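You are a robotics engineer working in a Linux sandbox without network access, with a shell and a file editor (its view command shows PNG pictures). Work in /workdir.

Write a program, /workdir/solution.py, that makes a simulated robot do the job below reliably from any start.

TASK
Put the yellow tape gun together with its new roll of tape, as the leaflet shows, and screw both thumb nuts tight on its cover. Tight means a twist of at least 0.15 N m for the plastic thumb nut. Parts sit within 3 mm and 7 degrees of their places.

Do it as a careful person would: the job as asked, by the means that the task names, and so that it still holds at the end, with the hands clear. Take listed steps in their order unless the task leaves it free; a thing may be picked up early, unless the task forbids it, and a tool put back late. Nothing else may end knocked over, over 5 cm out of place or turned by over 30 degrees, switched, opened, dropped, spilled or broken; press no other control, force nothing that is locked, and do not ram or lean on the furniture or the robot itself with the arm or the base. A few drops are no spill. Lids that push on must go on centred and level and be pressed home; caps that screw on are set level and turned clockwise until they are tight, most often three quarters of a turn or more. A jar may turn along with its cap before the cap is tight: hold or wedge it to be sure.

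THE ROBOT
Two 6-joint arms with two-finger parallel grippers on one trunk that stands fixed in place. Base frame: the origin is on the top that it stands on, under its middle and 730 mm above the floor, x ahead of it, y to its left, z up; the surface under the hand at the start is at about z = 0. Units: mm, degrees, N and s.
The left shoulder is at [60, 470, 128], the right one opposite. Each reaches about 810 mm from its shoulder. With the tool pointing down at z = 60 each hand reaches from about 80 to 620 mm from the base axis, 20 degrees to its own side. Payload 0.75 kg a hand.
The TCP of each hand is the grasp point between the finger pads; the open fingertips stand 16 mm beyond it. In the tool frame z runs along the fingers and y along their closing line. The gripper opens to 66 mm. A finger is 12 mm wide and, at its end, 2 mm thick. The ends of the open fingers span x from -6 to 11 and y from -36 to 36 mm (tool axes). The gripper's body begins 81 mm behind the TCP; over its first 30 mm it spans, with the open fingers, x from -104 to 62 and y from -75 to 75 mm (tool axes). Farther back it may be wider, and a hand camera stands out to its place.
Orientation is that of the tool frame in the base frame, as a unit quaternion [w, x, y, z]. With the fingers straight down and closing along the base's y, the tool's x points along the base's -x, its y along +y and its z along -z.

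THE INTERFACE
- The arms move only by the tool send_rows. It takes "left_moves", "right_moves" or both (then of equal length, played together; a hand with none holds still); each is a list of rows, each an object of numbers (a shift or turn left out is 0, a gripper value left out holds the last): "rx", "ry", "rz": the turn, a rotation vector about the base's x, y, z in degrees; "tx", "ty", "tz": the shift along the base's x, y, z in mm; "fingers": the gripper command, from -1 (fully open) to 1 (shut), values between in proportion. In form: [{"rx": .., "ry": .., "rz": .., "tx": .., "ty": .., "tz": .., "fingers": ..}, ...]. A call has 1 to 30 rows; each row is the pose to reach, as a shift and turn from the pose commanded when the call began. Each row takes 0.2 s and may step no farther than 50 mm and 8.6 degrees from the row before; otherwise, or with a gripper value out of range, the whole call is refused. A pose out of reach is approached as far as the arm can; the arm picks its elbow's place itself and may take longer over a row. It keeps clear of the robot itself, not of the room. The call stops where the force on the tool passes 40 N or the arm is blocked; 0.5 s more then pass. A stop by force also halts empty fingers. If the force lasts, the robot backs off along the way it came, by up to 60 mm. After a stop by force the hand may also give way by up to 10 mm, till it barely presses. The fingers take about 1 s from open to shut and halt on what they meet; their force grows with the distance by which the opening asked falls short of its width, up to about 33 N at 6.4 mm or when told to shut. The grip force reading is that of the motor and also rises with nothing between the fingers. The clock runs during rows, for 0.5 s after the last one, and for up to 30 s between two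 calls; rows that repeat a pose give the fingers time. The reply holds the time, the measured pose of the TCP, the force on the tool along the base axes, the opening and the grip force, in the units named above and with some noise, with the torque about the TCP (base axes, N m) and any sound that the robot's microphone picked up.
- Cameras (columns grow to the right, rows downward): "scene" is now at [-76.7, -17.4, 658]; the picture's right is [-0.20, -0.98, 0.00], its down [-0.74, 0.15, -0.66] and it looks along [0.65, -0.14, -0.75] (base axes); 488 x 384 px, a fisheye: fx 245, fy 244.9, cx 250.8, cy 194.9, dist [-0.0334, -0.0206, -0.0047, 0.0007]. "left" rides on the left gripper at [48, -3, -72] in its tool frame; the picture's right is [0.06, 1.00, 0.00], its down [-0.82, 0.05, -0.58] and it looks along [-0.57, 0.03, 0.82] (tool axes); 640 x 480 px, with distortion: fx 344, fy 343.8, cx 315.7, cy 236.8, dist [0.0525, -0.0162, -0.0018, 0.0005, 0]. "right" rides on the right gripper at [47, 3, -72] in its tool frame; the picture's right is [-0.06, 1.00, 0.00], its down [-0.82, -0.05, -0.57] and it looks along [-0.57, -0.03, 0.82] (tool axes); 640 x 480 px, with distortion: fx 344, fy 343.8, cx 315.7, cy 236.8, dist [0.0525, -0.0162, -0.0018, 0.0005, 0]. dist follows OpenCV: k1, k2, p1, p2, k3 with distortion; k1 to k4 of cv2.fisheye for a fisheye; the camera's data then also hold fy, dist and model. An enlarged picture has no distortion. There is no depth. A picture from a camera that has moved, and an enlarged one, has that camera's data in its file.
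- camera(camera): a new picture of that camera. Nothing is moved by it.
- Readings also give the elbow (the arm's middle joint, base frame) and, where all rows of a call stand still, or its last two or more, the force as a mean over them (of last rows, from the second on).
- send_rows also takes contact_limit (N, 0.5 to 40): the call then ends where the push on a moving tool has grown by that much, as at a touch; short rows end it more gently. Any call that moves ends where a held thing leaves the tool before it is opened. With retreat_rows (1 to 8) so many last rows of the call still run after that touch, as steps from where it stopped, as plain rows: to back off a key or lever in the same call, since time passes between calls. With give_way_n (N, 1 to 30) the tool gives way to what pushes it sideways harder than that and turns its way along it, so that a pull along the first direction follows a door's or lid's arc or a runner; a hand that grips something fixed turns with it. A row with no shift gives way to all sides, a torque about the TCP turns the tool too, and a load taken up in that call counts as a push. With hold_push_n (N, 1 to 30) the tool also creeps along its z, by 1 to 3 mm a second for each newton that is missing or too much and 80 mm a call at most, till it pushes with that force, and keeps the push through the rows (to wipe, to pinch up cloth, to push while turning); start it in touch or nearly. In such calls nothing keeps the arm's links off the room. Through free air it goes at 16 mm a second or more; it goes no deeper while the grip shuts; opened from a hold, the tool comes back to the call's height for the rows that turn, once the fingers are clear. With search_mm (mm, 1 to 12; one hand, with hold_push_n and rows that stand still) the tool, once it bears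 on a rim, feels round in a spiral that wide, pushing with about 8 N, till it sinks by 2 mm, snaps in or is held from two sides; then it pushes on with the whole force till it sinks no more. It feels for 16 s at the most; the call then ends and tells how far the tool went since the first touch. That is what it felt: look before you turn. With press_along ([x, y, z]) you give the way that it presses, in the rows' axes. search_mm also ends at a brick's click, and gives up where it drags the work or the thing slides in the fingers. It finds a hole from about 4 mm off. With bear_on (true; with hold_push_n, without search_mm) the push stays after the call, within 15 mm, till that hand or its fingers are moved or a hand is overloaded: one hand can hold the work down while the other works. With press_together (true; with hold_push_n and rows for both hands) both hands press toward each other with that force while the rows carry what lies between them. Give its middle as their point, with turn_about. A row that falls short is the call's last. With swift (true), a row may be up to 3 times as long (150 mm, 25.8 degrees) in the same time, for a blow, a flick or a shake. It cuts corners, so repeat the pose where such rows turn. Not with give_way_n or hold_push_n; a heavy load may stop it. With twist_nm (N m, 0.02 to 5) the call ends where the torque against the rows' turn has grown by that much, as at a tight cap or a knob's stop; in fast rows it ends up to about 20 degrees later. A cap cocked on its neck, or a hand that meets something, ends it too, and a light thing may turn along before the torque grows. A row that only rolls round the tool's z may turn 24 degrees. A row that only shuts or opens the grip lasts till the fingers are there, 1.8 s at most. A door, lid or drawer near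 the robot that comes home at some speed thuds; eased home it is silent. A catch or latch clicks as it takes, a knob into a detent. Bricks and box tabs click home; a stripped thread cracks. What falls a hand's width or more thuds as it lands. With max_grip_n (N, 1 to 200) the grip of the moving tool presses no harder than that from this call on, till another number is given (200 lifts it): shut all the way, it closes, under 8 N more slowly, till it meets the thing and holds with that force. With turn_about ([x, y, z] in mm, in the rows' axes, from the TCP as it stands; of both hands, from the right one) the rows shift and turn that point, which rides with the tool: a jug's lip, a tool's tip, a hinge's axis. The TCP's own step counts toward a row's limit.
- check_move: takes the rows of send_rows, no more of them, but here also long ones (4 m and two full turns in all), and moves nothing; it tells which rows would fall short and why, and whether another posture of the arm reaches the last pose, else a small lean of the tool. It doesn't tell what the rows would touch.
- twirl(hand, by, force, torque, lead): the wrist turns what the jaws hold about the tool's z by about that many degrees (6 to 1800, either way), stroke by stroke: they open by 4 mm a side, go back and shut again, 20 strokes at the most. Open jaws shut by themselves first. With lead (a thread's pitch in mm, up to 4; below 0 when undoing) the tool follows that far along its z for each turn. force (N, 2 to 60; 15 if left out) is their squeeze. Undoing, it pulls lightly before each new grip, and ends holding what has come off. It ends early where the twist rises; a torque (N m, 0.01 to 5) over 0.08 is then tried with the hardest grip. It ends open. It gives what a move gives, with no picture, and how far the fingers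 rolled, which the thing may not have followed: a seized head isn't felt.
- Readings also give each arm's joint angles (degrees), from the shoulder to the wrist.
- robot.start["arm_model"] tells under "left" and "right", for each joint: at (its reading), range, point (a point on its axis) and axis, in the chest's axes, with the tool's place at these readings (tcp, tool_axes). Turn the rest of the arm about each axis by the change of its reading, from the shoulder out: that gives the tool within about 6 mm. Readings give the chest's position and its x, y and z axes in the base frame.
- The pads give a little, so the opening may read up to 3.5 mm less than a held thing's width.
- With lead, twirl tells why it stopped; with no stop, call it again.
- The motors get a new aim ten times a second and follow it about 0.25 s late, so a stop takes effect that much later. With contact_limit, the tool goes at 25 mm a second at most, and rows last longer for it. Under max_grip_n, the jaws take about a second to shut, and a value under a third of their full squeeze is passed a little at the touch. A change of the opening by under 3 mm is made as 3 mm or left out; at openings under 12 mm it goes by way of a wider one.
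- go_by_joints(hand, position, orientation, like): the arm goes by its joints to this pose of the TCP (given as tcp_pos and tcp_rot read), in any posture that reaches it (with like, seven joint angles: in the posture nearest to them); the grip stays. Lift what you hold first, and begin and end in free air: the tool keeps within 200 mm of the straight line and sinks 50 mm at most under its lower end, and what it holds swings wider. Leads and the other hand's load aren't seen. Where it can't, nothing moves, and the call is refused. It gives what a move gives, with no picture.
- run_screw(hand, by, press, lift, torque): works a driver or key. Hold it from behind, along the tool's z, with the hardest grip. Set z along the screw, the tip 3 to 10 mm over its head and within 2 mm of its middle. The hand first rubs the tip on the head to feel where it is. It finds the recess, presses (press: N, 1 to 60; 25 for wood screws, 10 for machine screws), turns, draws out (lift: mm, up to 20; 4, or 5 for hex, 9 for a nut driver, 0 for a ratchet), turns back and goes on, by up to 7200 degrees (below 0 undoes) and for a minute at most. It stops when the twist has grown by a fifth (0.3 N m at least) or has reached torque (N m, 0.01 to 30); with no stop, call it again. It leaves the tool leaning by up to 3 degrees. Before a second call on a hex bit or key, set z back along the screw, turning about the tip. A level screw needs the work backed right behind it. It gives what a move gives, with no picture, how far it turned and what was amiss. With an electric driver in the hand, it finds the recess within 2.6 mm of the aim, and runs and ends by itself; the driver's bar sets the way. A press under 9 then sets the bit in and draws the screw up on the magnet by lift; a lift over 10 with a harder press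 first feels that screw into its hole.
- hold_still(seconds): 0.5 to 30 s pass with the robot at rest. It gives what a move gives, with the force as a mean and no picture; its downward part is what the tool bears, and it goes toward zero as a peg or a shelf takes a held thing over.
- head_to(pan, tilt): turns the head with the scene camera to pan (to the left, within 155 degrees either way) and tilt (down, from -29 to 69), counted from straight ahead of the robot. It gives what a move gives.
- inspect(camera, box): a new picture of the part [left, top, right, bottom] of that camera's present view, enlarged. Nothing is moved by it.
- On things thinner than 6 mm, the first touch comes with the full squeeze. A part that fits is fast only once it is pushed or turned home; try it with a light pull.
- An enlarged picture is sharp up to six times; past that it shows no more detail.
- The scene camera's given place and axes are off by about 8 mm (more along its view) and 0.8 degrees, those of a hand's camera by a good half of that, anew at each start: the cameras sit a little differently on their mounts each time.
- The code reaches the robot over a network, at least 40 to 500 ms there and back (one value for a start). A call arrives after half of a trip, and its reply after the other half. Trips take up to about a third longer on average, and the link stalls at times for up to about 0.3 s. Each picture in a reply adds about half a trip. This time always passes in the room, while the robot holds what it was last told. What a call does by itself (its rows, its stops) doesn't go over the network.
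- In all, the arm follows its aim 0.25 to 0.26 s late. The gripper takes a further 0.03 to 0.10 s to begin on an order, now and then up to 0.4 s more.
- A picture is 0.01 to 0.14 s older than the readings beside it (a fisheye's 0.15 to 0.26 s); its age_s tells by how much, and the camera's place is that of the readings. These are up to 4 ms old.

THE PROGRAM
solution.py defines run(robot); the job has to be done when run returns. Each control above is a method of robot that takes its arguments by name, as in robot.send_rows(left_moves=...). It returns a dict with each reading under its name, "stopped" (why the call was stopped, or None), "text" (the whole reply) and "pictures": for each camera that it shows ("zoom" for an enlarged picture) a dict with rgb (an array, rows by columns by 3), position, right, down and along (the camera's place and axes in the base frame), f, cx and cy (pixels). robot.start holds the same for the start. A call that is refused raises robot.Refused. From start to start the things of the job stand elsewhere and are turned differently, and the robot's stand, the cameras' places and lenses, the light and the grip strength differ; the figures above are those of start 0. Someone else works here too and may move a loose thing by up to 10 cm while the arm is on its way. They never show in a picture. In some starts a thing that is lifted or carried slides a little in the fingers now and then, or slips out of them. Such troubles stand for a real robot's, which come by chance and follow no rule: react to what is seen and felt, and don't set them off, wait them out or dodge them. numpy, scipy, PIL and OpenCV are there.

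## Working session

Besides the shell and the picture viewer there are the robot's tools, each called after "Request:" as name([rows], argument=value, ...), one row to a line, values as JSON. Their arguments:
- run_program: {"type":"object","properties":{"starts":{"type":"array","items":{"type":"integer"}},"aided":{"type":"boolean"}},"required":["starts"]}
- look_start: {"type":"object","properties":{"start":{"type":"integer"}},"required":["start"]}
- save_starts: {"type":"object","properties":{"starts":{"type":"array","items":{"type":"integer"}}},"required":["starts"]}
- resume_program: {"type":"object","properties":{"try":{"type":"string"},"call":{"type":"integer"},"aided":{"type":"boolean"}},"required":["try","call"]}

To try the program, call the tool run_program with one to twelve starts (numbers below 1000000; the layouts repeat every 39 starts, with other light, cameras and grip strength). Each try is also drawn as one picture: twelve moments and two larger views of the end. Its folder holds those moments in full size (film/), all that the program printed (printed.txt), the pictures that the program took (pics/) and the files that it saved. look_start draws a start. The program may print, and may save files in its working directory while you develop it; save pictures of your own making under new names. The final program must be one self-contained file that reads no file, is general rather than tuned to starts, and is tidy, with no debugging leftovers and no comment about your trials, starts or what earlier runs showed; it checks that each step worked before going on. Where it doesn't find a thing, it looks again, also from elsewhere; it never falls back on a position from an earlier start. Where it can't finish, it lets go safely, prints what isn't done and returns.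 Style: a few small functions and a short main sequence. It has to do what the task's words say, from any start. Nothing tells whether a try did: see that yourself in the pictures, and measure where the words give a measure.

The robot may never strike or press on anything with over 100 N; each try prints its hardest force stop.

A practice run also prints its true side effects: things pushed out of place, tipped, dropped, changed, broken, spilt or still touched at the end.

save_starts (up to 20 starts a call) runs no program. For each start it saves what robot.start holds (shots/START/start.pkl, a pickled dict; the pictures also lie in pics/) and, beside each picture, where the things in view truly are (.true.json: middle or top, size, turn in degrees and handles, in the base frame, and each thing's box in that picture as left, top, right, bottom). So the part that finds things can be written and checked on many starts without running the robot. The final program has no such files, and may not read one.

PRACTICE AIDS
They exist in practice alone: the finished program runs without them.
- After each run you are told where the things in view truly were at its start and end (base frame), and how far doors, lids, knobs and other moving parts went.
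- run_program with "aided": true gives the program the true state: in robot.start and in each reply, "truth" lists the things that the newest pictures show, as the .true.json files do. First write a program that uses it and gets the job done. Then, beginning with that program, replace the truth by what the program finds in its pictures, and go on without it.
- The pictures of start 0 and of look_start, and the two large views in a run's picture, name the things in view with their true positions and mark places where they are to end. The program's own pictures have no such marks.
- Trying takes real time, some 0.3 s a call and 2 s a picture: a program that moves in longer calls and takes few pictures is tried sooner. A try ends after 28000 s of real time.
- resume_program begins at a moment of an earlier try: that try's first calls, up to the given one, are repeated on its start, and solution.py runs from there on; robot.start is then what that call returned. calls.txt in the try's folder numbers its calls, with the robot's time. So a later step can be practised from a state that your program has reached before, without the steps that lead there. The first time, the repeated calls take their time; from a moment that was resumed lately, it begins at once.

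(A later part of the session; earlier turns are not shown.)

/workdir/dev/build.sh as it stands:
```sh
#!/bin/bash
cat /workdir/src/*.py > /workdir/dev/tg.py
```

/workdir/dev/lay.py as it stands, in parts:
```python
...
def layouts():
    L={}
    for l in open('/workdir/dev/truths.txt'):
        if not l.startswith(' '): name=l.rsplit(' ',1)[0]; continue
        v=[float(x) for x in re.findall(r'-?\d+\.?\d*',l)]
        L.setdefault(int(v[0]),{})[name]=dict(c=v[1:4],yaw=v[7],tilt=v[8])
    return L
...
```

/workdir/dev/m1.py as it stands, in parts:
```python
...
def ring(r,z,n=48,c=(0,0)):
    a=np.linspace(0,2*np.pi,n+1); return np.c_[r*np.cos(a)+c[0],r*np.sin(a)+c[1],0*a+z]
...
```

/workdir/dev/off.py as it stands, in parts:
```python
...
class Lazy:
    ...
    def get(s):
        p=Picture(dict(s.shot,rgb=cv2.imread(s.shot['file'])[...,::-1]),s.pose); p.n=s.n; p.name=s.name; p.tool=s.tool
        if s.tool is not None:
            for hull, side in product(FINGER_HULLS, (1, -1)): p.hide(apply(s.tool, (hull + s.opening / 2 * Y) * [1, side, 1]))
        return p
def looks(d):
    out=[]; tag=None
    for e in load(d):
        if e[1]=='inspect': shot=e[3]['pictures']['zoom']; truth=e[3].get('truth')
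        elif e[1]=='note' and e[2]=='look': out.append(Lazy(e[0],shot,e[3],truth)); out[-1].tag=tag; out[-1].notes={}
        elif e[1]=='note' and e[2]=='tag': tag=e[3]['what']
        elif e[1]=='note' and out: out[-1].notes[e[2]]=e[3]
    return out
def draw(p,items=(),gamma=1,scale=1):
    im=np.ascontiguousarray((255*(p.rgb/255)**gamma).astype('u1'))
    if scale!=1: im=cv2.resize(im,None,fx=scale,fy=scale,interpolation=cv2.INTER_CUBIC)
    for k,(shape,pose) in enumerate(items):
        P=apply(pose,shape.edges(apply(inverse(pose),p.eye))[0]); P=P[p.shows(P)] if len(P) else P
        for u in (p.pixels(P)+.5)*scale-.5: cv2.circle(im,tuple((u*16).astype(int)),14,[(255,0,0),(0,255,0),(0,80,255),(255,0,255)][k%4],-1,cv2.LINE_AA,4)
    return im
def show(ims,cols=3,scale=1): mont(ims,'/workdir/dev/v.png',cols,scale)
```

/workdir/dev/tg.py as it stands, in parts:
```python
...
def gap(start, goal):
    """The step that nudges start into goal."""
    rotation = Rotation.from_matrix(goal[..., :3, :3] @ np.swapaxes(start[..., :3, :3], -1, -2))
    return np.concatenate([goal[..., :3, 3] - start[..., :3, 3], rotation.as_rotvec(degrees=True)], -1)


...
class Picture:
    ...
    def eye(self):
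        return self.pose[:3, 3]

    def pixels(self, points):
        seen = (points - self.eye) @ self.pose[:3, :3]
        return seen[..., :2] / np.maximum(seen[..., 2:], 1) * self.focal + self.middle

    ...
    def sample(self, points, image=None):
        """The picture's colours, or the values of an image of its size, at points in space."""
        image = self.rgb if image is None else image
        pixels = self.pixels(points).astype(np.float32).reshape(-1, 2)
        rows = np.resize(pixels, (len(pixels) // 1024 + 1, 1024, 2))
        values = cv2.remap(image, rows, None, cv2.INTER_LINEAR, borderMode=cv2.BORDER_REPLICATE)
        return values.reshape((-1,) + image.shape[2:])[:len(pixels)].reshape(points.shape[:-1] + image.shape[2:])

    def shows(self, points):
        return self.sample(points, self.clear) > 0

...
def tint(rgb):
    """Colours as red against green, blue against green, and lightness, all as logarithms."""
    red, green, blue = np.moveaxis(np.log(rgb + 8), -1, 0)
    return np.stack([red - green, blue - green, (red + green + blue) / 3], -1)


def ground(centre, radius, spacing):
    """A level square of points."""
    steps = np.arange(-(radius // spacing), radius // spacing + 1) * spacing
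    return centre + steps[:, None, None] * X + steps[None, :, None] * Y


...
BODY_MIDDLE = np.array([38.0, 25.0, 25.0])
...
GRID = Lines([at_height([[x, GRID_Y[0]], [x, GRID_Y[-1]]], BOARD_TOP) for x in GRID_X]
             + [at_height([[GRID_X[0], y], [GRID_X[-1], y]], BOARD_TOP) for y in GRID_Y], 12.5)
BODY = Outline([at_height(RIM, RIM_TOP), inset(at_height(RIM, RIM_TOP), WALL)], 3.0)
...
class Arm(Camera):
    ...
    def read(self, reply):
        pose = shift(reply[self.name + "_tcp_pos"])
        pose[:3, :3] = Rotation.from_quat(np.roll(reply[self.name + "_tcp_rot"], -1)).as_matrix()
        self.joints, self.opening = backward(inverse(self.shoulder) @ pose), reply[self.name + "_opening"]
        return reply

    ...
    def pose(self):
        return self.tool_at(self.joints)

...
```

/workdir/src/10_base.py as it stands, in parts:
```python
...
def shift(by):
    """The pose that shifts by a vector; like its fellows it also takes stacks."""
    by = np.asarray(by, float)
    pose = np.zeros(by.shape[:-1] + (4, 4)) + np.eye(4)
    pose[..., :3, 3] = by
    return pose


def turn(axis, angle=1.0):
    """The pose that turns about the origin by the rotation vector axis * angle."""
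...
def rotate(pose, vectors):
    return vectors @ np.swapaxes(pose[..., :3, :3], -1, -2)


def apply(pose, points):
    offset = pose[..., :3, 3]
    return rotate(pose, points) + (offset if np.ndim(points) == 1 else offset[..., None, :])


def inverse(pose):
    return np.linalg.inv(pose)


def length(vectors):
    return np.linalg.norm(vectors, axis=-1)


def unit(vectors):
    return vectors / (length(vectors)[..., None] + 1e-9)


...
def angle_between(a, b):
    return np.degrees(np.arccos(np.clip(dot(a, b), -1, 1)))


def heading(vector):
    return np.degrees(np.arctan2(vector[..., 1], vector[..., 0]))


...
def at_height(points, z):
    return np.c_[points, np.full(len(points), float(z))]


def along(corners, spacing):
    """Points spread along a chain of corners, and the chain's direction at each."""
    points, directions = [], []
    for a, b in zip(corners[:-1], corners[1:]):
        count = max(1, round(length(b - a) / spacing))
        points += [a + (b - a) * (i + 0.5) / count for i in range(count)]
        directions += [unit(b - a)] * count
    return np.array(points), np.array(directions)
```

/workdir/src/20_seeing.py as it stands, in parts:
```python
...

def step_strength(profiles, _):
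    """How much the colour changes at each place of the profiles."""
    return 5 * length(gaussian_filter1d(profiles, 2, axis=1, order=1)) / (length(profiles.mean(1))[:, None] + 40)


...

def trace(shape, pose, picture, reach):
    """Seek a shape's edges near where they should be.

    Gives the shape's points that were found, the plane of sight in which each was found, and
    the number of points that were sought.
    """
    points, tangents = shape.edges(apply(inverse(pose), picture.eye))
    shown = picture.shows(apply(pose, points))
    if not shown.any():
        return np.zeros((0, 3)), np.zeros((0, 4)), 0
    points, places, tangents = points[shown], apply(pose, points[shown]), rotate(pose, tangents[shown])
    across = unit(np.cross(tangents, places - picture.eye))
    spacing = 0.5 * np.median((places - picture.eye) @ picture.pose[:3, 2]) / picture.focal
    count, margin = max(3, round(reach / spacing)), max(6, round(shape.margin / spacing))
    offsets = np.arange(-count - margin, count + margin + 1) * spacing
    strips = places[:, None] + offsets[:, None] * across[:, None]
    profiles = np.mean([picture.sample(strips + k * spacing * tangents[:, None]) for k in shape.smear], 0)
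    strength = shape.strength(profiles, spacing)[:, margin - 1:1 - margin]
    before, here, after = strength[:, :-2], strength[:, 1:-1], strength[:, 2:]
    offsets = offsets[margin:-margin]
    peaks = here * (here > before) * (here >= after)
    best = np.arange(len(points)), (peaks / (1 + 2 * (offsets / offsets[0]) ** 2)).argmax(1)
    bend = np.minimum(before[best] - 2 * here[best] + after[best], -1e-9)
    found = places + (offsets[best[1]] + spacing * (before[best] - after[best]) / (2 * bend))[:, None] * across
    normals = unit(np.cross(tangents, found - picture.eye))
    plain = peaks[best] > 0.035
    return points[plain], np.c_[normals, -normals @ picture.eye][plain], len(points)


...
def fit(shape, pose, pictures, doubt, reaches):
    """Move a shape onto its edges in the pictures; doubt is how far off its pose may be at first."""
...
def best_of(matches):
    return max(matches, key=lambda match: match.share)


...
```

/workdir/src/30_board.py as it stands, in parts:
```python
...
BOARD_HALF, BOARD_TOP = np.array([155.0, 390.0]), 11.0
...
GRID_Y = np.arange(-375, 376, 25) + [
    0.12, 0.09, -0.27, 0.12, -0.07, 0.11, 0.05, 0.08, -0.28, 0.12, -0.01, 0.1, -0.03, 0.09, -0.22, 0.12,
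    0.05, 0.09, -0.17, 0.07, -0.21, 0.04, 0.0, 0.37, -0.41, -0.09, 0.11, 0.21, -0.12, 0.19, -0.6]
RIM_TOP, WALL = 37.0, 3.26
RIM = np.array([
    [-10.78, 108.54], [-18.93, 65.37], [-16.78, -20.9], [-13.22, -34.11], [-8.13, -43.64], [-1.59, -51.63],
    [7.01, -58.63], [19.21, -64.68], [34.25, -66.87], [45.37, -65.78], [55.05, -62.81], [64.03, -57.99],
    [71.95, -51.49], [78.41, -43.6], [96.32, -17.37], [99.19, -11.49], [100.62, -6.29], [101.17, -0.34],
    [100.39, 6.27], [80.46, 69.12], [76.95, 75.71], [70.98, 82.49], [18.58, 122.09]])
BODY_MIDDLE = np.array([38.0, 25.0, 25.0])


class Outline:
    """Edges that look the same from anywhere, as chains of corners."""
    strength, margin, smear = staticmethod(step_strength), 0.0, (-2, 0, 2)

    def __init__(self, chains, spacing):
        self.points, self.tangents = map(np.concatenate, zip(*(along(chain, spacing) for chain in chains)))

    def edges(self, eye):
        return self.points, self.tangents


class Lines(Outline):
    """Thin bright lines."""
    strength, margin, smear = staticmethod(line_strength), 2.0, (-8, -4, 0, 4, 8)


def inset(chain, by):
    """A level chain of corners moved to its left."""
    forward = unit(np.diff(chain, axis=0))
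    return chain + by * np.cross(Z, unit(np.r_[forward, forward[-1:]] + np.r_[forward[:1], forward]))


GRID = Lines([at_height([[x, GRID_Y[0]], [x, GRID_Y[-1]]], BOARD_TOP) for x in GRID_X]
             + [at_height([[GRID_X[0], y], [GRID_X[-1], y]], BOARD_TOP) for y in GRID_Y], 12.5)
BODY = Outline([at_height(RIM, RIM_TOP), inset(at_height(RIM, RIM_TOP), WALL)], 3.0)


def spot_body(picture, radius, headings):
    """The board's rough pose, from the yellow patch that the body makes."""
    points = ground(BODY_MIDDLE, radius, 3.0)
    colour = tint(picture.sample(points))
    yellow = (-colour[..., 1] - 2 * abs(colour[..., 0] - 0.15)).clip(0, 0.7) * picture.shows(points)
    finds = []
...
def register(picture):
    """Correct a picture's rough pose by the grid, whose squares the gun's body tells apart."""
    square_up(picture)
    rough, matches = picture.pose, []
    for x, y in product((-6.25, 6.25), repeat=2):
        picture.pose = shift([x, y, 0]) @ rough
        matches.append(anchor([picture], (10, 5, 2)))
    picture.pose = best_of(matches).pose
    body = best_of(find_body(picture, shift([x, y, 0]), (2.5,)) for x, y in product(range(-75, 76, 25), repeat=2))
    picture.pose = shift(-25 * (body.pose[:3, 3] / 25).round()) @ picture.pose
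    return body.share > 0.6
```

```bash
cd /workdir; cat > dev/t2.py <<'E'
from off import *
ims=[]
for s in (71,49):
    L=looks(f'runs/013_start{s}'); p=L[0].get()
    points = ground(BODY_MIDDLE, 450, 3.0)[::-1,::-1]; rgb=p.sample(points); colour=tint(rgb)
    yellow = (-colour[..., 1] - 2 * abs(colour[..., 0] - 0.15)).clip(0, 0.7) * p.shows(points)
    ims+=[rgb.astype('u1'),np.repeat((yellow*360).astype('u1')[...,None],3,2),cv2.resize(draw(L[1].get(),[(BODY,np.eye(4))]),(301,301))]
show(ims,3,1.2)
E
python3 dev/t2.py
```

```text
(no output)
```

View /workdir/dev/v.png

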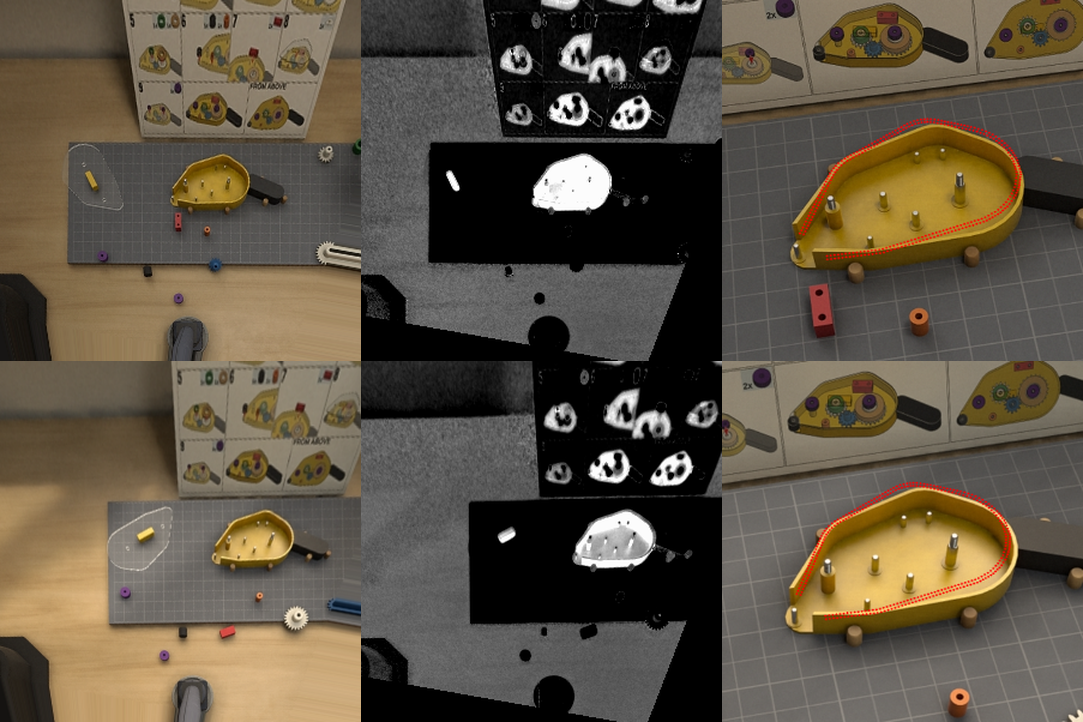

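```bash
cd /workdir; cat > dev/t2.py <<'E'
from off import *; from lay import layouts
bo=tg.best_of
def best(ms):
    ms=list(ms); print('   ',np.sort([m.share for m in ms])[::-1][:3],end=''); return bo(ms)
tg.best_of=best
LA=layouts(); ims=[]
for d in sorted(glob.glob('runs/013_*')):
    s=int(d.split('start')[1]); L=looks(d); p=L[1].get(); print(s,register(p))
    T=[l.get() for l in L if l.tag and l.tag['name']=='tiles']
    if not T: continue
    B=np.array(LA[s%39]['tape gun body']['c'])*[1,1,0]+[-41,12,0]
    row=[]
    for k in ('large reel gear','idler gear','small winding gear','adhesive tape roll','take-up spool','nose roller','reel guard','plastic thumb nut','tape gun cover'):
        c=LA[s%39][k]['c']-B; p=min(T,key=lambda p:abs(p.pixels(c)-np.array(p.rgb.shape[1::-1])/2).max())
        row.append(cv2.getRectSubPix(p.rgb.astype('u1'),(110,110),tuple(p.pixels(c))))
    ims.append(np.vstack(row))
print([p.rgb.shape[:2]+(round(p.focal),) for p in T])
show([np.hstack(ims)],1,1.1)
E
python3 dev/t2.py
```

```text
    [0.53 0.39 0.21]    [0.87 0.36 0.36]39 True
    [0.65 0.63 0.36]    [0.94 0.38 0.34]40 TrueTraceback (most recent call last):
  File "/workdir/dev/t2.py", line 14, in <module>
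    c=LA[s%39][k]['c']-B; p=min(T,key=lambda p:abs(p.pixels(c)-np.array(p.rgb.shape[1::-1])/2).max())
      ~~~~~~~~^^^
KeyError: 'take-up spool'
```

View /workdir/dev/v.png

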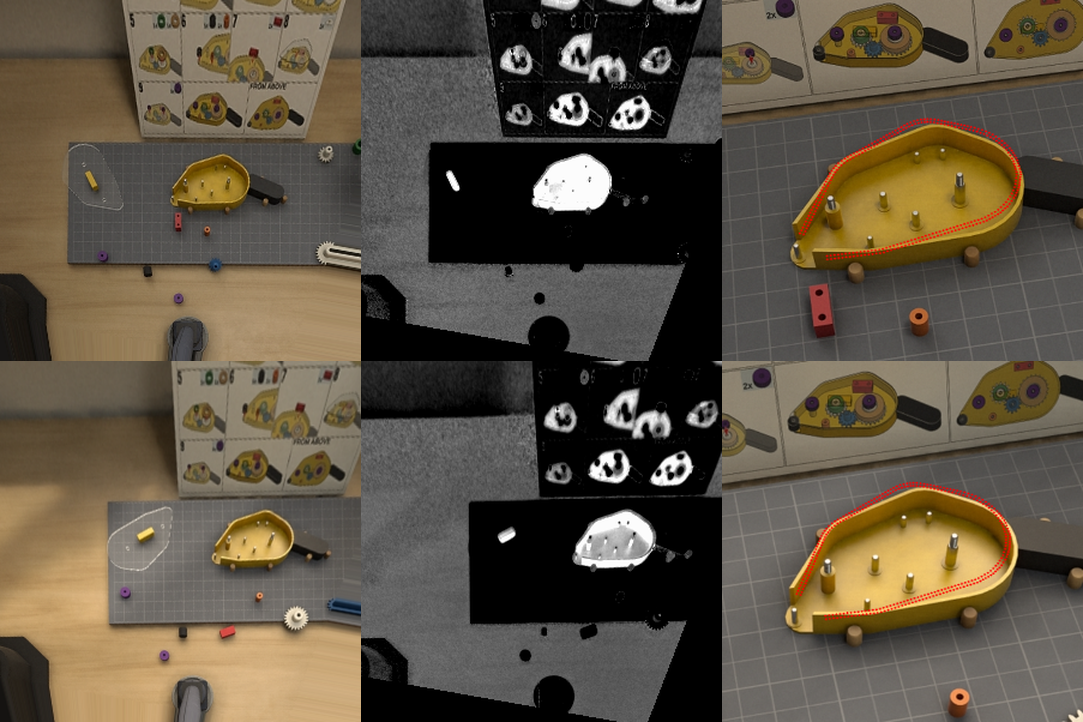

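```bash
cd /workdir; rm dev/v.png; cat > dev/t2.py <<'E'
from off import *; from lay import layouts
bo=tg.best_of
def best(ms):
    ms=list(ms); print('   ',np.sort([m.share for m in ms])[::-1][:3],end=''); return bo(ms)
tg.best_of=best
LA=layouts(); ims=[]
for d in sorted(glob.glob('runs/013_*')):
    s=int(d.split('start')[1]); L=looks(d); p=L[1].get(); print(s,register(p))
    T=[l for l in L if l.tag and l.tag['name']=='tiles']
    if not T: continue
    tr={t['name']:t['centre'] for t in T[0].tag['truth']}; T=[l.get() for l in T]
    B=np.array(LA[s%39]['tape gun body']['c'])*[1,1,0]+[-41,12,0]
    row=[]
    for k in ('large reel gear','idler gear','small winding gear','adhesive tape roll','take-up spool','nose roller','reel guard','plastic thumb nut','tape gun cover'):
        c=tr[k]-B; p=min(T,key=lambda p:abs(p.pixels(c)-np.array(p.rgb.shape[1::-1])/2).max())
        row.append(cv2.getRectSubPix(p.rgb.astype('u1'),(110,110),tuple(p.pixels(c))))
    ims.append(np.vstack(row))
print([p.rgb.shape[:2]+(round(p.focal),) for p in T])
show([np.hstack(ims)],1,1.1)
E
python3 dev/t2.py
```

```text
    [0.53 0.39 0.21]    [0.87 0.36 0.36]39 True
    [0.65 0.63 0.36]    [0.94 0.38 0.34]40 True
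    [0.65 0.63 0.58]    [0.97 0.36 0.31]43 True
    [0.6  0.6  0.24]    [0.98 0.32 0.31]44 True
    [0.63 0.63 0.62]    [0.98 0.32 0.32]49 True
    [0.59 0.59 0.33]    [0.99 0.38 0.33]55 True
    [0.6  0.58 0.56]    [0.97 0.32 0.3 ]61 True
    [0.62 0.62 0.57]    [0.99 0.41 0.34]66 True
    [0.63 0.63 0.23]    [1.   0.32 0.3 ]68 True
    [0.62 0.62 0.59]    [0.3  0.29 0.29]71 False
    [0.65 0.62 0.62]    [0.97 0.35 0.31]72 True
    [0.58 0.58 0.53]    [0.87 0.4  0.32]76 True
[(488, 488, 890), (488, 488, 960), (488, 488, 904), (488, 488, 680), (488, 488, 1076), (488, 488, 1161), (488, 488, 1116), (488, 488, 945)]
```

View /workdir/dev/v.png

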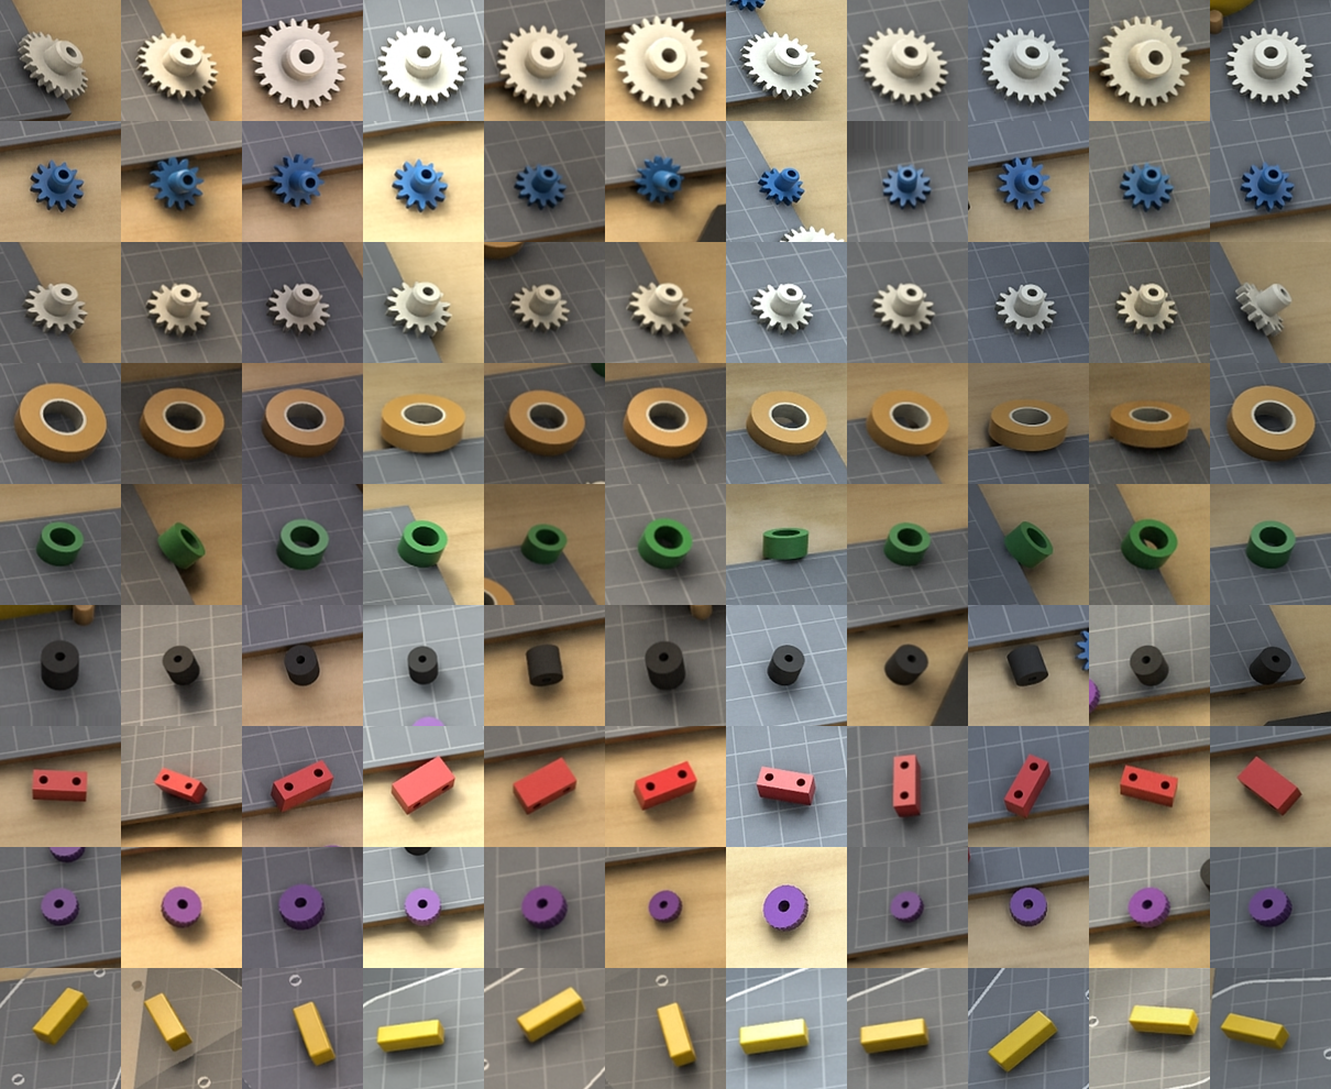

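```bash
cd /workdir; cat > dev/t2.py <<'E'
from off import *
ims=[]
L=looks('runs/013_start71')
bo=tg.best_of
def best(ms):
    ms=list(ms); print('   ',[(round(m.share,2),m.pose[:3,3].round(1)) for m in sorted(ms,key=lambda m:-m.share)[:3]]); return bo(ms)
tg.best_of=best
for l in L[1::2]:
    p=l.get(); register(p); print(gap(l.pose,p.pose)); ims.append(draw(p,[(BODY,np.eye(4)),(GRID,np.eye(4))]))
show(ims,3,1)
E
python3 dev/t2.py
```

```text
    [(0.62, array([-405. ,  157.8,  636.4])), (0.62, array([-405. ,  157.8,  636.4])), (0.59, array([-405.2,  133. ,  635.7]))]
    [(0.3, array([-49.8,  49.8,   0. ])), (0.29, array([-50.1, -25.2,   0. ])), (0.29, array([-50. , -49.4,   0. ]))]
[ 66.17 -31.03  -6.     0.32  -0.3    9.53]
    [(0.69, array([-425.5,  134.1,  650.9])), (0.69, array([-425.5,  134.1,  650.9])), (0.36, array([-425.6,  118.8,  650.8]))]
    [(0.28, array([ 73.7, -49.1,  -0. ])), (0.28, array([-75.1, -25.2,  -0. ])), (0.26, array([  0.1, -24.8,   0. ]))]
[-80.94  68.85  -5.34   0.14  -0.28   9.6 ]
    [(0.64, array([-388. ,  186.9,  649.7])), (0.64, array([-388.1,  186.9,  649.7])), (0.6, array([-388. ,  162. ,  649.5]))]
    [(0.31, array([-0.1, 75.1, -0. ])), (0.31, array([-74.9, -24.6,   0. ])), (0.3, array([-49.8, -25.4,   0. ]))]
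[ 13.78 -54.36  -6.52   0.28  -0.21   9.6 ]
```

View /workdir/dev/v.png

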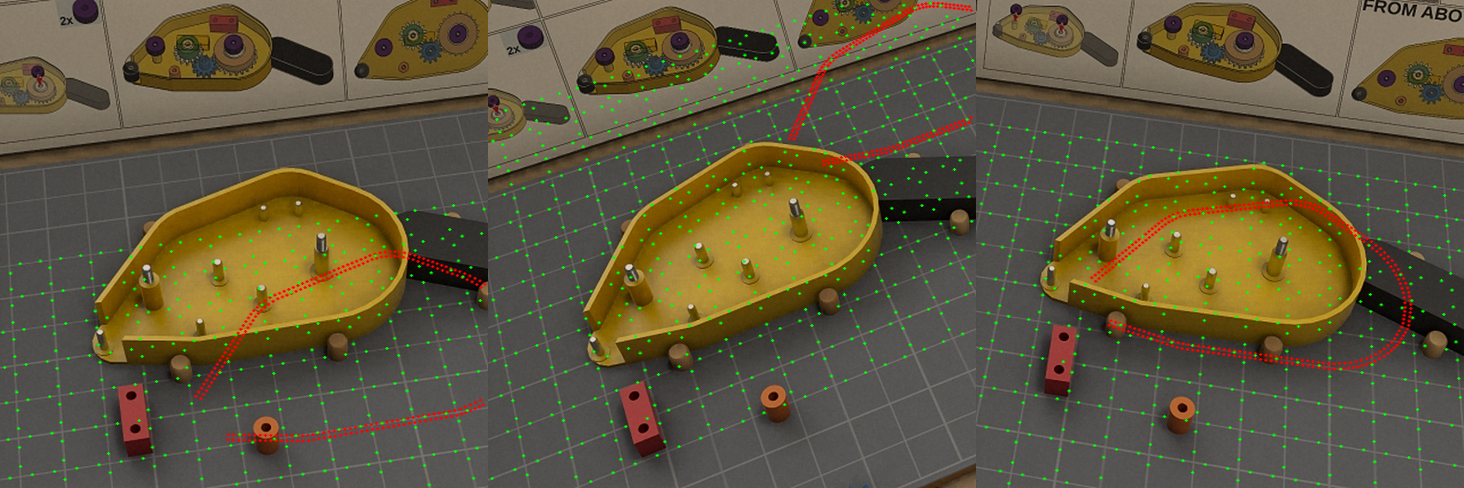

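```bash
cd /workdir; python3 - <<'E'
s=open('src/30_board.py').read()
s=s.replace("    rough, matches = picture.pose, []","    rough, matches = inverse(spot_body(picture, 270, [0])) @ picture.pose, []")
s=s.replace("range(-75, 76, 25)","range(-50, 51, 25)")
a=s.index("class Outline:"); b=s.index("def inset")
s=s[:a]+s[b:]
s=s.replace("for y in GRID_Y], 12.5)","for y in GRID_Y], 12.5, width=1.5)")
open('src/30_board.py','w').write(s)
s=open('src/20_seeing.py').read()
a=s.index("def step_strength"); b=s.index("def trace")
s=s[:a]+'''class Outline:
    """Edges at which the colour changes, given as chains of corners."""
    width, smear = 0.0, (-2, 0, 2)

    def __init__(self, chains, spacing):
        self.points, self.tangents = map(np.concatenate, zip(*(along(chain, spacing) for chain in chains)))

    def edges(self, eye):
        """The edges' points that an eye sees, and the edges' direction at each."""
        return self.points, self.tangents

    def strength(self, profiles, spacing):
        """How plain an edge is at each place of the colour profiles."""
        return 5 * length(gaussian_filter1d(profiles, 2, axis=1, order=1)) / (length(profiles.mean(1))[:, None] + 40)


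class Lines(Outline):
    """Bright lines of some width at the most."""
    smear = (-6, -3, 0, 3, 6)

    def __init__(self, chains, spacing, width):
        super().__init__(chains, spacing)
        self.width = width

    def strength(self, profiles, spacing):
        light = gaussian_filter1d(np.log(profiles.mean(2) + 12), max(1.2, 0.22 * self.width / spacing), axis=1)
        before, after = (np.roll(light, side * max(4, round(self.width / spacing)), 1) for side in (1, -1))
        strength = light - (before + after) / 2
        return strength * (abs(before - after) < 1.2 * strength)


'''+s[b:]
s=s.replace("round(shape.margin / spacing)","round(1.4 * shape.width / spacing)")
open('src/20_seeing.py','w').write(s)
E
cat > src/35_parts.py <<'E'
# ---------------------------------------------------------------- the parts

@dataclass
class Block:
    """An upright cylinder, given by its radius, or box, given by its two half widths."""
    half: tuple
    low: float
    high: float
    middle: tuple = (0.0, 0.0)

    @property
    def round(self):
        return len(self.half) == 1

    def distance(self, points):
        flat = points[..., :2] - self.middle
        beside = length(flat) - self.half[0] if self.round else (abs(flat) - self.half).max(-1)
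        return np.maximum(beside, np.maximum(self.low - points[..., 2], points[..., 2] - self.high))

    def chains(self):
        if self.round:
            return [ring(self.half[0], z, self.middle) for z in (self.low, self.high)]
        corners = np.array([[1, 1], [-1, 1], [-1, -1], [1, -1], [1, 1]]) * self.half + self.middle
        rims = at_height(corners, self.low), at_height(corners, self.high)
        return [*rims, *np.stack(rims, 1)[:4]]


class Part(Outline):
    """A part, in a frame at the middle of its underside.

    grip is the block that the fingers take; seat is the part's place in the gun's body; entry is how
    high over the seat it meets its pin; period is the turn that leaves it alike, None if any does.
    """

    def __init__(self, name, colour, grip, chains, seat, entry, period=None, blocks=()):
        super().__init__(grip.chains() + chains, 1.5)
        self.name, self.colour, self.grip, self.blocks = name, np.array(colour), grip, [grip, *blocks]
        self.seat, self.entry, self.period = shift(seat), entry, period
        self.bulk = np.concatenate([along(chain, 5)[0] for block in self.blocks for chain in block.chains()])
        self.middle = self.bulk[:, 2].max() / 2 * Z
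        self.radius = length(self.bulk - self.middle).max()

    def distance(self, points):
        return np.min([block.distance(points) for block in self.blocks], 0)

    def edges(self, eye):
        points, tangents, radius = self.points, self.tangents, self.grip.half[0]
        if self.grip.round and length(eye[:2]) > radius:
            aside = np.degrees(np.arccos(radius / length(eye[:2])))
            flank = radius * X + np.arange(self.grip.low + 1, self.grip.high, 1.5)[:, None] * Z
            flanks = rotate(turn(Z, heading(eye) + np.array([aside, -aside])), flank).reshape(-1, 3)
            points, tangents = np.r_[points, flanks], np.r_[tangents, 0 * flanks + Z]
        sight = points + np.geomspace(1.5, 40, 9)[:, None, None] * unit(eye - points)
        seen = self.distance(sight).min(0) > -0.1
        return points[seen], tangents[seen]

    def spins(self):
        """Enough turns about its axis to tell how the part lies."""
        return np.linspace(0, self.period, max(3, round(self.period / 10)), endpoint=False) if self.period else [0]

    def refine(self, pose, picture):
        return fit(self, pose, [picture], [3, 3, 3, 5, 5, 5], (1.6, 1.2, 1.0, 1.0))


class Gear(Part):
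    """A toothed disc with a tall hub. One tooth points along x."""

    def __init__(self, name, colour, teeth, hub, bore, seat, entry):
        pitch = 1.25 * teeth
        flank = np.array([[pitch - 3.25, -1.95, 6], [pitch, -1.68, 6], [pitch + 2.3, -0.65, 6]])
        outline = rotate(turn(Z, np.arange(teeth) * 360 / teeth), np.r_[flank, flank[::-1] * [1, -1, 1]]).reshape(-1, 3)
        super().__init__(name, colour, Block((hub,), 6, 19), [outline, ring(hub - 1.4, 21), ring(bore, 21)],
                         seat, entry, 360 / teeth, [Block((pitch + 2.3,), 0, 6), Block((hub - 1.4,), 0, 21)])


class Cover(Part):
    """The clear plate. It is found by its handle and measured by its bright rim and holes."""

    def __init__(self, name, colour, seat, entry):
        nose = [[12.4, 126], [8.2, 127.8], [0.7, 127.8], [-4.1, 124.8], [-8.3, 118.8]]
        chains = [at_height([*RIM[1:-1], *nose, RIM[1]], 1.5), ring(3.75, 1.5, REEL_STUD), ring(3.75, 1.5, NOSE_STUD)]
        self.rim = Lines([chain - [*seat[:2], 0] for chain in chains], 2.5, width=2.6)
        super().__init__(name, colour, Block((7, 21), 3, 16), [], seat, entry, 180, [Block((60, 97.5), 0, 3, (6, -9))])
        self.bulk = self.rim.points[::4] * [1, 1, 0]
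        self.radius = length(self.bulk).max()

    def refine(self, pose, picture):
        pose = fit(self, pose, [picture], [3, 3, 1, 0.3, 0.3, 5], (1.6, 1.2)).pose
        return best_of(fit(self.rim, pose @ turn(Z, angle), [picture], [1, 1, 1, 1, 1, 2], (5, 3, 1.6, 1.6))
                       for angle in (0, 180))


def tube(name, colour, radius, bore, height, seat, entry):
    return Part(name, colour, Block((radius,), 0, height), Block((bore,), 0, height).chains(), seat, entry)


WHITE, PURPLE = (0.0, -0.1, 0.7), (0.4, 0.6, -0.2)
LARGE_GEAR = Gear("large gear", WHITE, 22, 12.0, 4.8, (*REEL_STUD, 15), 34)
IDLER = Gear("idler gear", (-0.7, 0.4, -0.4), 12, 7.0, 3.3, (*IDLER_PIN, 15), 16)
SMALL_GEAR = Gear("small gear", WHITE, 14, 8.5, 3.3, (*WINDING_PIN, 15), 16)
SPOOL = tube("take-up spool", (-0.6, -0.6, -0.3), 14.45, 8.85, 14.3, (*WINDING_PIN, 21), 15)
TAPE = tube("tape roll", (0.3, -0.6, 0.2), 27.0, 12.5, 12.5, (*REEL_STUD, 21), 15)
NOSE_ROLLER = tube("nose roller", (0.0, -0.1, -0.8), 10.55, 2.82, 19.0, (*NOSE_PIN, 15), 16)
GUIDE_ROLLER = tube("guide roller", (0.6, -0.8, 0.0), 7.0, 2.82, 19.0, (*GUIDE_PIN, 15), 16)
GUARD = Part("reel guard", (1.0, -0.1, -0.1), Block((7, 18), 0, 18),
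             [ring(2.95, z, (0, y)) for z in (0, 18) for y in (-11, 11)], (*np.mean(GUARD_PINS, 0), 14), 11, 180)
COVER = Cover("cover", (0.2, -1.0, 0.2), (35.2, 39.4, RIM_TOP), 12)
NUTS = [tube("thumb nut", PURPLE, 12.0, 3.3, 10.0, (*stud, RIM_TOP + 3), 9) for stud in (REEL_STUD, NOSE_STUD)]
PARTS = [LARGE_GEAR, IDLER, SMALL_GEAR, SPOOL, TAPE, NOSE_ROLLER, GUIDE_ROLLER, GUARD, COVER, *NUTS]
BOARD = Block(tuple(BOARD_HALF), 0, BOARD_TOP)


def edge_field(picture, cell):
    """For each cell of so many pixels, the way that an edge runs there, as a complex number at twice its angle."""
    light = np.log(cv2.resize(picture.rgb, None, fx=1 / cell, fy=1 / cell, interpolation=cv2.INTER_AREA) + 15)
    field = ((cv2.Sobel(light, -1, 0, 1) - 1j * cv2.Sobel(light, -1, 1, 0)) ** 2).sum(2)
    field *= cv2.resize(picture.clear, field.shape[::-1], interpolation=cv2.INTER_NEAREST) / (abs(field) + 0.2)
    return cv2.GaussianBlur(field.real, (0, 0), 0.7) + 1j * cv2.GaussianBlur(field.imag, (0, 0), 0.7)


def locate(part, picture, guesses, reach):
    """Slide each guessed pose across the picture, and refine those whose edges agree best."""
    depth = (apply(guesses[0], part.middle) - picture.eye) @ picture.pose[:3, 2]
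    cell = max(1.0, 0.6 * picture.focal / depth)
    count = round(reach * picture.focal / depth / cell)
    field = np.pad(edge_field(picture, cell), 2 * count + 1)
    slides = np.array([slide for slide in product(range(-count, count + 1), repeat=2) if np.hypot(*slide) <= count])
    strides, finds = [1, field.shape[1]], []
    for guess in guesses:
        points, tangents = part.edges(apply(inverse(guess), picture.eye))
        pixels, ahead = (picture.pixels(apply(guess, points + step * tangents)) for step in (0, 0.1))
        cells = ((pixels + 0.5) // cell + 2 * count + 1).clip(count, np.array(field.shape[::-1]) - count - 1)
        values = field.ravel()[(cells.astype(int) @ strides)[:, None] + slides @ strides]
        scores = (((unit(ahead - pixels) @ [1, -1j]) ** 2).astype(np.complex64) @ values).real / len(points)
        slide = picture.pose[:3, :2] @ slides[scores.argmax()] * cell / picture.focal
        finds.append((scores.max(), shift(slide * ((apply(guess, part.middle) - picture.eye) @ picture.pose[:3, 2])) @ guess))
    finds.sort(key=lambda find: -find[0])
    return best_of(part.refine(pose, picture) for _, pose in finds[:4])


def height_over_ground(points):
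    return np.minimum(points[..., 2], BOARD.distance(points))


def set_down(part, pose, way=-Z):
    """The pose moved along a way till the part rests on the board or the table."""
    poses = shift(np.arange(-50, 90, 0.5)[:, None] * way) @ pose
    return poses[(height_over_ground(apply(poses, part.bulk)).min(1) < 0.25).argmax()]


def attitudes(part, place):
    """The poses in which a part may lie at a place: upright, leaning on the board's edge, or toppled."""
    beyond = abs(place[:2]) - BOARD_HALF
    away = heading(np.sign(place) * np.eye(3)[beyond.argmax()])
    leans = [(0, 0)]
    if abs(beyond.max()) < part.radius + 10 and part is not COVER:
        leans += product((10, 17, 24, 32, 40), away + np.array([-30, 0, 30] if beyond.min() > -40 else [0]))
    poses = [turn(rotate(turn(Z, way), Y), tilt) @ turn(Z, spin) for (tilt, way), spin in product(leans, part.spins())]
    if part in (NOSE_ROLLER, GUIDE_ROLLER, GUARD):
        poses += [turn(Z, away + way) @ turn(Y, 90) for way in range(-90, 90, 10)]
    return shift(place) @ np.array(poses) @ shift(-part.middle)


E
python3 - <<'E'
s=open('/workdir/src/10_base.py').read()
s=s.replace('''def along(corners''','''def ring(radius, z, middle=(0, 0)):
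    angles = np.linspace(0, 2 * np.pi, round(13 + 3 * radius))
    radius /= np.cos(angles[1] / 2)
    return at_height(radius * np.c_[np.cos(angles), np.sin(angles)] + middle, z)


def along(corners''')
open('/workdir/src/10_base.py','w').write(s)
s=open('/workdir/src/30_board.py').read()
s=s.replace('''BODY_MIDDLE = np.array([38.0, 25.0, 25.0])
''','''BODY_MIDDLE = np.array([38.0, 25.0, 25.0])
REEL_STUD, NOSE_STUD, IDLER_PIN, WINDING_PIN = (35.18, -14.67), (29.19, 89.34), (16.98, 24.48), (40.4, 47.98)
GUIDE_PIN, NOSE_PIN, GUARD_PINS = (-0.8, 63.34), (1.19, 121.34), ((82.15, -7.66), (82.15, 14.33))
''')
open('/workdir/src/30_board.py','w').write(s)
E
bash dev/build.sh
cat > dev/tiles.py <<'E'
from off import *; from lay import layouts
LA=layouts()
NAMES={'large reel gear':LARGE_GEAR,'idler gear':IDLER,'small winding gear':SMALL_GEAR,'adhesive tape roll':TAPE,'take-up spool':SPOOL,'nose roller':NOSE_ROLLER,'guide roller':GUIDE_ROLLER,'reel guard':GUARD,'plastic thumb nut':NUTS[0],'tape gun cover':COVER}
def sets(pat='runs/013_*'):
  for d in sorted(glob.glob(pat)):
    s=int(d.split('start')[1]); T=[l for l in looks(d) if l.tag and l.tag['name']=='tiles']
    if not T: continue
    B=np.array(LA[s%39]['tape gun body']['c'])*[1,1,0]+[-41,12,0]
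    yield s,[l.get() for l in T],[(NAMES[t['name']],t['centre']-B,t) for t in T[0].tag['truth'] if t['name'] in NAMES]
E
cat > dev/t2.py <<'E'
from tiles import *
R={}; rng=np.random.default_rng(0); bad=[]
for s,T,tr in sets():
    g=ground(BOARD_TOP*Z,380,20); g=g[abs(g[...,0])<150]
    grey=np.median(np.concatenate([tint(p.sample(g[p.shows(g)])) for p in T]),0)
    g=ground(0*Z,380,20); g=g[(g[...,0]<-170)&(g[...,0]>-260)]
    wood=np.median(np.concatenate([tint(p.sample(g[p.shows(g)])) for p in T if p.shows(g).any()]),0)-grey; print(s,grey,wood)
    for part,c,t in tr:
        if part is COVER: c=c+rotate(turn(Z,t['yaw']),np.array([-9,-6,0.]))
        p=min(T,key=lambda p:abs(p.pixels(c)-244).max()); t0=time.time()
        m=locate(part,p,attitudes(part,c+rng.uniform(-6,6,3)*[1,1,0]),15); dt=time.time()-t0
        pose=set_down(part,m.pose,unit(m.pose[:3,3]-p.eye))
        pts=part.edges(apply(inverse(pose),p.eye))[0]; mask=np.zeros(p.clear.shape,'u1'); cv2.fillConvexPoly(mask,cv2.convexHull(p.pixels(apply(pose,pts)).astype('i4')),1); mask=cv2.erode(mask,None,iterations=2)
        col=np.median(tint(p.rgb[mask>0]),0)-grey
        R.setdefault(part.name,[]).append([m.share,length(apply(pose,part.middle)-c),abs(angle_between(pose[:3,2],Z)-t['tilt']),dt,*col])
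        if R[part.name][-1][1]>5 or R[part.name][-1][2]>6 or m.share<.6: bad.append(cv2.getRectSubPix(draw(p,[(part,m.pose)],scale=3),(240,240),tuple(p.pixels(c)*3))); print('   ',part.name,np.array(R[part.name][-1][:3]))
for k,v in R.items():
    v=np.array(v); print(k,len(v),'share',v[:,0].min().round(2),'err',v[:,1:4].max(0),'col',v[:,4:].mean(0),v[:,4:].min(0),v[:,4:].max(0))
show(bad[:24],6)
E
python3 dev/t2.py
```

```text
39 [0.   0.01 4.73] [ 0.15 -0.28  0.33]
    cover [0.47 1.37 0.35]
40 [ 0.06 -0.08  4.88] [ 0.12 -0.27  0.43]
    cover [0.47 0.72 0.54]
43 [0.03 0.05 4.73] [ 0.14 -0.27  0.37]
44 [-0.03  0.01  5.12] [ 0.13 -0.27  0.28]
49 [ 0.03 -0.04  4.73] [ 0.15 -0.28  0.33]
    idler gear [0.55 0.64 1.14]
55 [ 0.03 -0.05  4.83] [ 0.15 -0.3   0.34]
    idler gear [0.5  0.81 0.87]
    thumb nut [0.57 0.63 0.25]
61 [-0.07  0.06  5.12] [ 0.12 -0.25  0.32]
    idler gear [0.55 0.66 0.52]
66 [-0.01  0.    4.81] [ 0.14 -0.27  0.36]
    thumb nut [0.58 0.34 1.06]
68 [-0.06  0.08  4.73] [ 0.15 -0.27  0.33]
72 [ 0.01 -0.05  4.84] [ 0.15 -0.28  0.32]
76 [-0.05  0.05  4.71] [ 0.15 -0.28  0.33]
large gear 11 share 0.67 err [0.93 0.24 0.12] col [ 0.03 -0.09  0.53] [ 0.02 -0.12  0.36] [ 0.05 -0.01  0.65]
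idler gear 11 share 0.5 err [0.88 1.14 0.07] col [-0.4   0.32 -0.3 ] [-0.56  0.24 -0.55] [-0.25  0.37 -0.08]
small gear 11 share 0.66 err [0.97 0.48 0.08] col [ 0.04 -0.11  0.22] [ 0.03 -0.13  0.08] [ 0.05 -0.08  0.33]
tape roll 11 share 0.74 err [1.28 0.56 0.06] col [ 0.25 -0.49 -0.03] [ 0.22 -0.59 -0.5 ] [ 0.29 -0.38  0.18]
take-up spool 11 share 0.64 err [1.37 0.75 0.05] col [-0.53 -0.52 -0.99] [-0.59 -0.58 -1.13] [-0.43 -0.41 -0.82]
guide roller 5 share 0.71 err [0.84 0.64 0.06] col [ 0.57 -0.63 -0.47] [ 0.53 -0.78 -0.56] [ 0.62 -0.5  -0.36]
nose roller 11 share 0.88 err [0.93 0.38 0.06] col [ 0.04 -0.05 -0.72] [ 0.03 -0.07 -1.06] [ 0.05 -0.04 -0.58]
reel guard 11 share 0.64 err [0.96 5.84 0.15] col [ 0.82 -0.03  0.02] [ 0.52 -0.06 -0.11] [ 1.1  -0.    0.22]
cover 11 share 0.47 err [1.75 0.68 0.14] col [ 0.13 -0.73  0.33] [ 0.03 -1.08  0.12] [ 0.19 -0.43  0.5 ]
thumb nut 22 share 0.57 err [0.98 3.8  0.04] col [0.37 0.49 0.04] [ 0.29  0.36 -0.2 ] [0.49 0.63 0.18]
```

```bash
cd /workdir; cat > dev/t2.py <<'E'
from tiles import *
import re
for h in ('left','right'):
    V=np.array([[float(x) for x in re.findall(r'-?\d+\.\d*',l.split('err')[1])] for l in open('runs/012_start3/log.txt') if h+' move' in l])
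    print(h,len(V),np.median(V,0),'\n   ',1.48*np.median(abs(V-np.median(V,0)),0))
rng=np.random.default_rng(0); F={}
for s,T,tr in sets('runs/013_start6*'):
    for part in PARTS[:-1]:
        for q,c,t in tr+[(None,np.array([rng.uniform(-300,170),rng.uniform(-420,420),15]),dict(name='bg')) for _ in range(8)]:
            if q is part: continue
            p=min(T,key=lambda p:abs(p.pixels(c)-244).max())
            F.setdefault(part.name,[]).append((round(locate(part,p,attitudes(part,c),15).share,2),t['name']))
for k,v in F.items(): print(k,sorted(v)[::-1][:3])
g=ground(np.array([-80,0,20.]),560,1)[::-1,::-1][280:-270]; S=0;N=0
for p in T: k=p.shows(g)[...,None]; S=S+p.sample(g)*k; N=N+k
im=np.ascontiguousarray((S/np.maximum(N,1)).astype('u1'))
for x in range(-350,201,50): cv2.putText(im,f'- {x}',(0,200-x+4),0,.4,(255,0,0)); im[200-x,::10]=(255,0,0)
for y in range(-550,551,50): cv2.putText(im,f'|{y}',(560-y-2,12),0,.35,(255,0,0)); im[::10,560-y]=(255,0,0)
show([im],1,1.3); print(s)
E
python3 dev/t2.py
```

```text
left 39 [ 0.41 -0.35 -0.14  0.    0.02 -0.02 -0.01  0.08 -0.07  0.    0.02  0.06] 
    [0.98 0.75 1.11 0.18 0.13 0.16 0.12 0.24 0.24 0.15 0.19 0.15]
right 79 [-0.05  0.05 -0.19 -0.05  0.04  0.01 -0.02  0.1  -0.07  0.    0.01 -0.02] 
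    [0.95 0.95 0.75 0.12 0.15 0.18 0.12 0.15 0.22 0.12 0.15 0.19]
large gear [(0.74, 'bg'), (0.41, 'bg'), (0.26, 'take-up spool')]
idler gear [(0.67, 'take-up spool'), (0.63, 'bg'), (0.34, 'small winding gear')]
small gear [(0.71, 'bg'), (0.63, 'bg'), (0.58, 'take-up spool')]
take-up spool [(0.83, 'bg'), (0.64, 'bg'), (0.43, 'bg')]
tape roll [(0.25, 'bg'), (0.24, 'take-up spool'), (0.24, 'plastic thumb nut')]
nose roller [(0.74, 'bg'), (0.62, 'bg'), (0.6, 'plastic thumb nut')]
guide roller [(0.68, 'idler gear'), (0.63, 'bg'), (0.62, 'bg')]
reel guard [(0.68, 'bg'), (0.62, 'bg'), (0.54, 'bg')]
cover [(0.3, 'small winding gear'), (0.25, 'take-up spool'), (0.24, 'bg')]
thumb nut [(0.89, 'bg'), (0.8, 'bg'), (0.47, 'take-up spool')]
68
```

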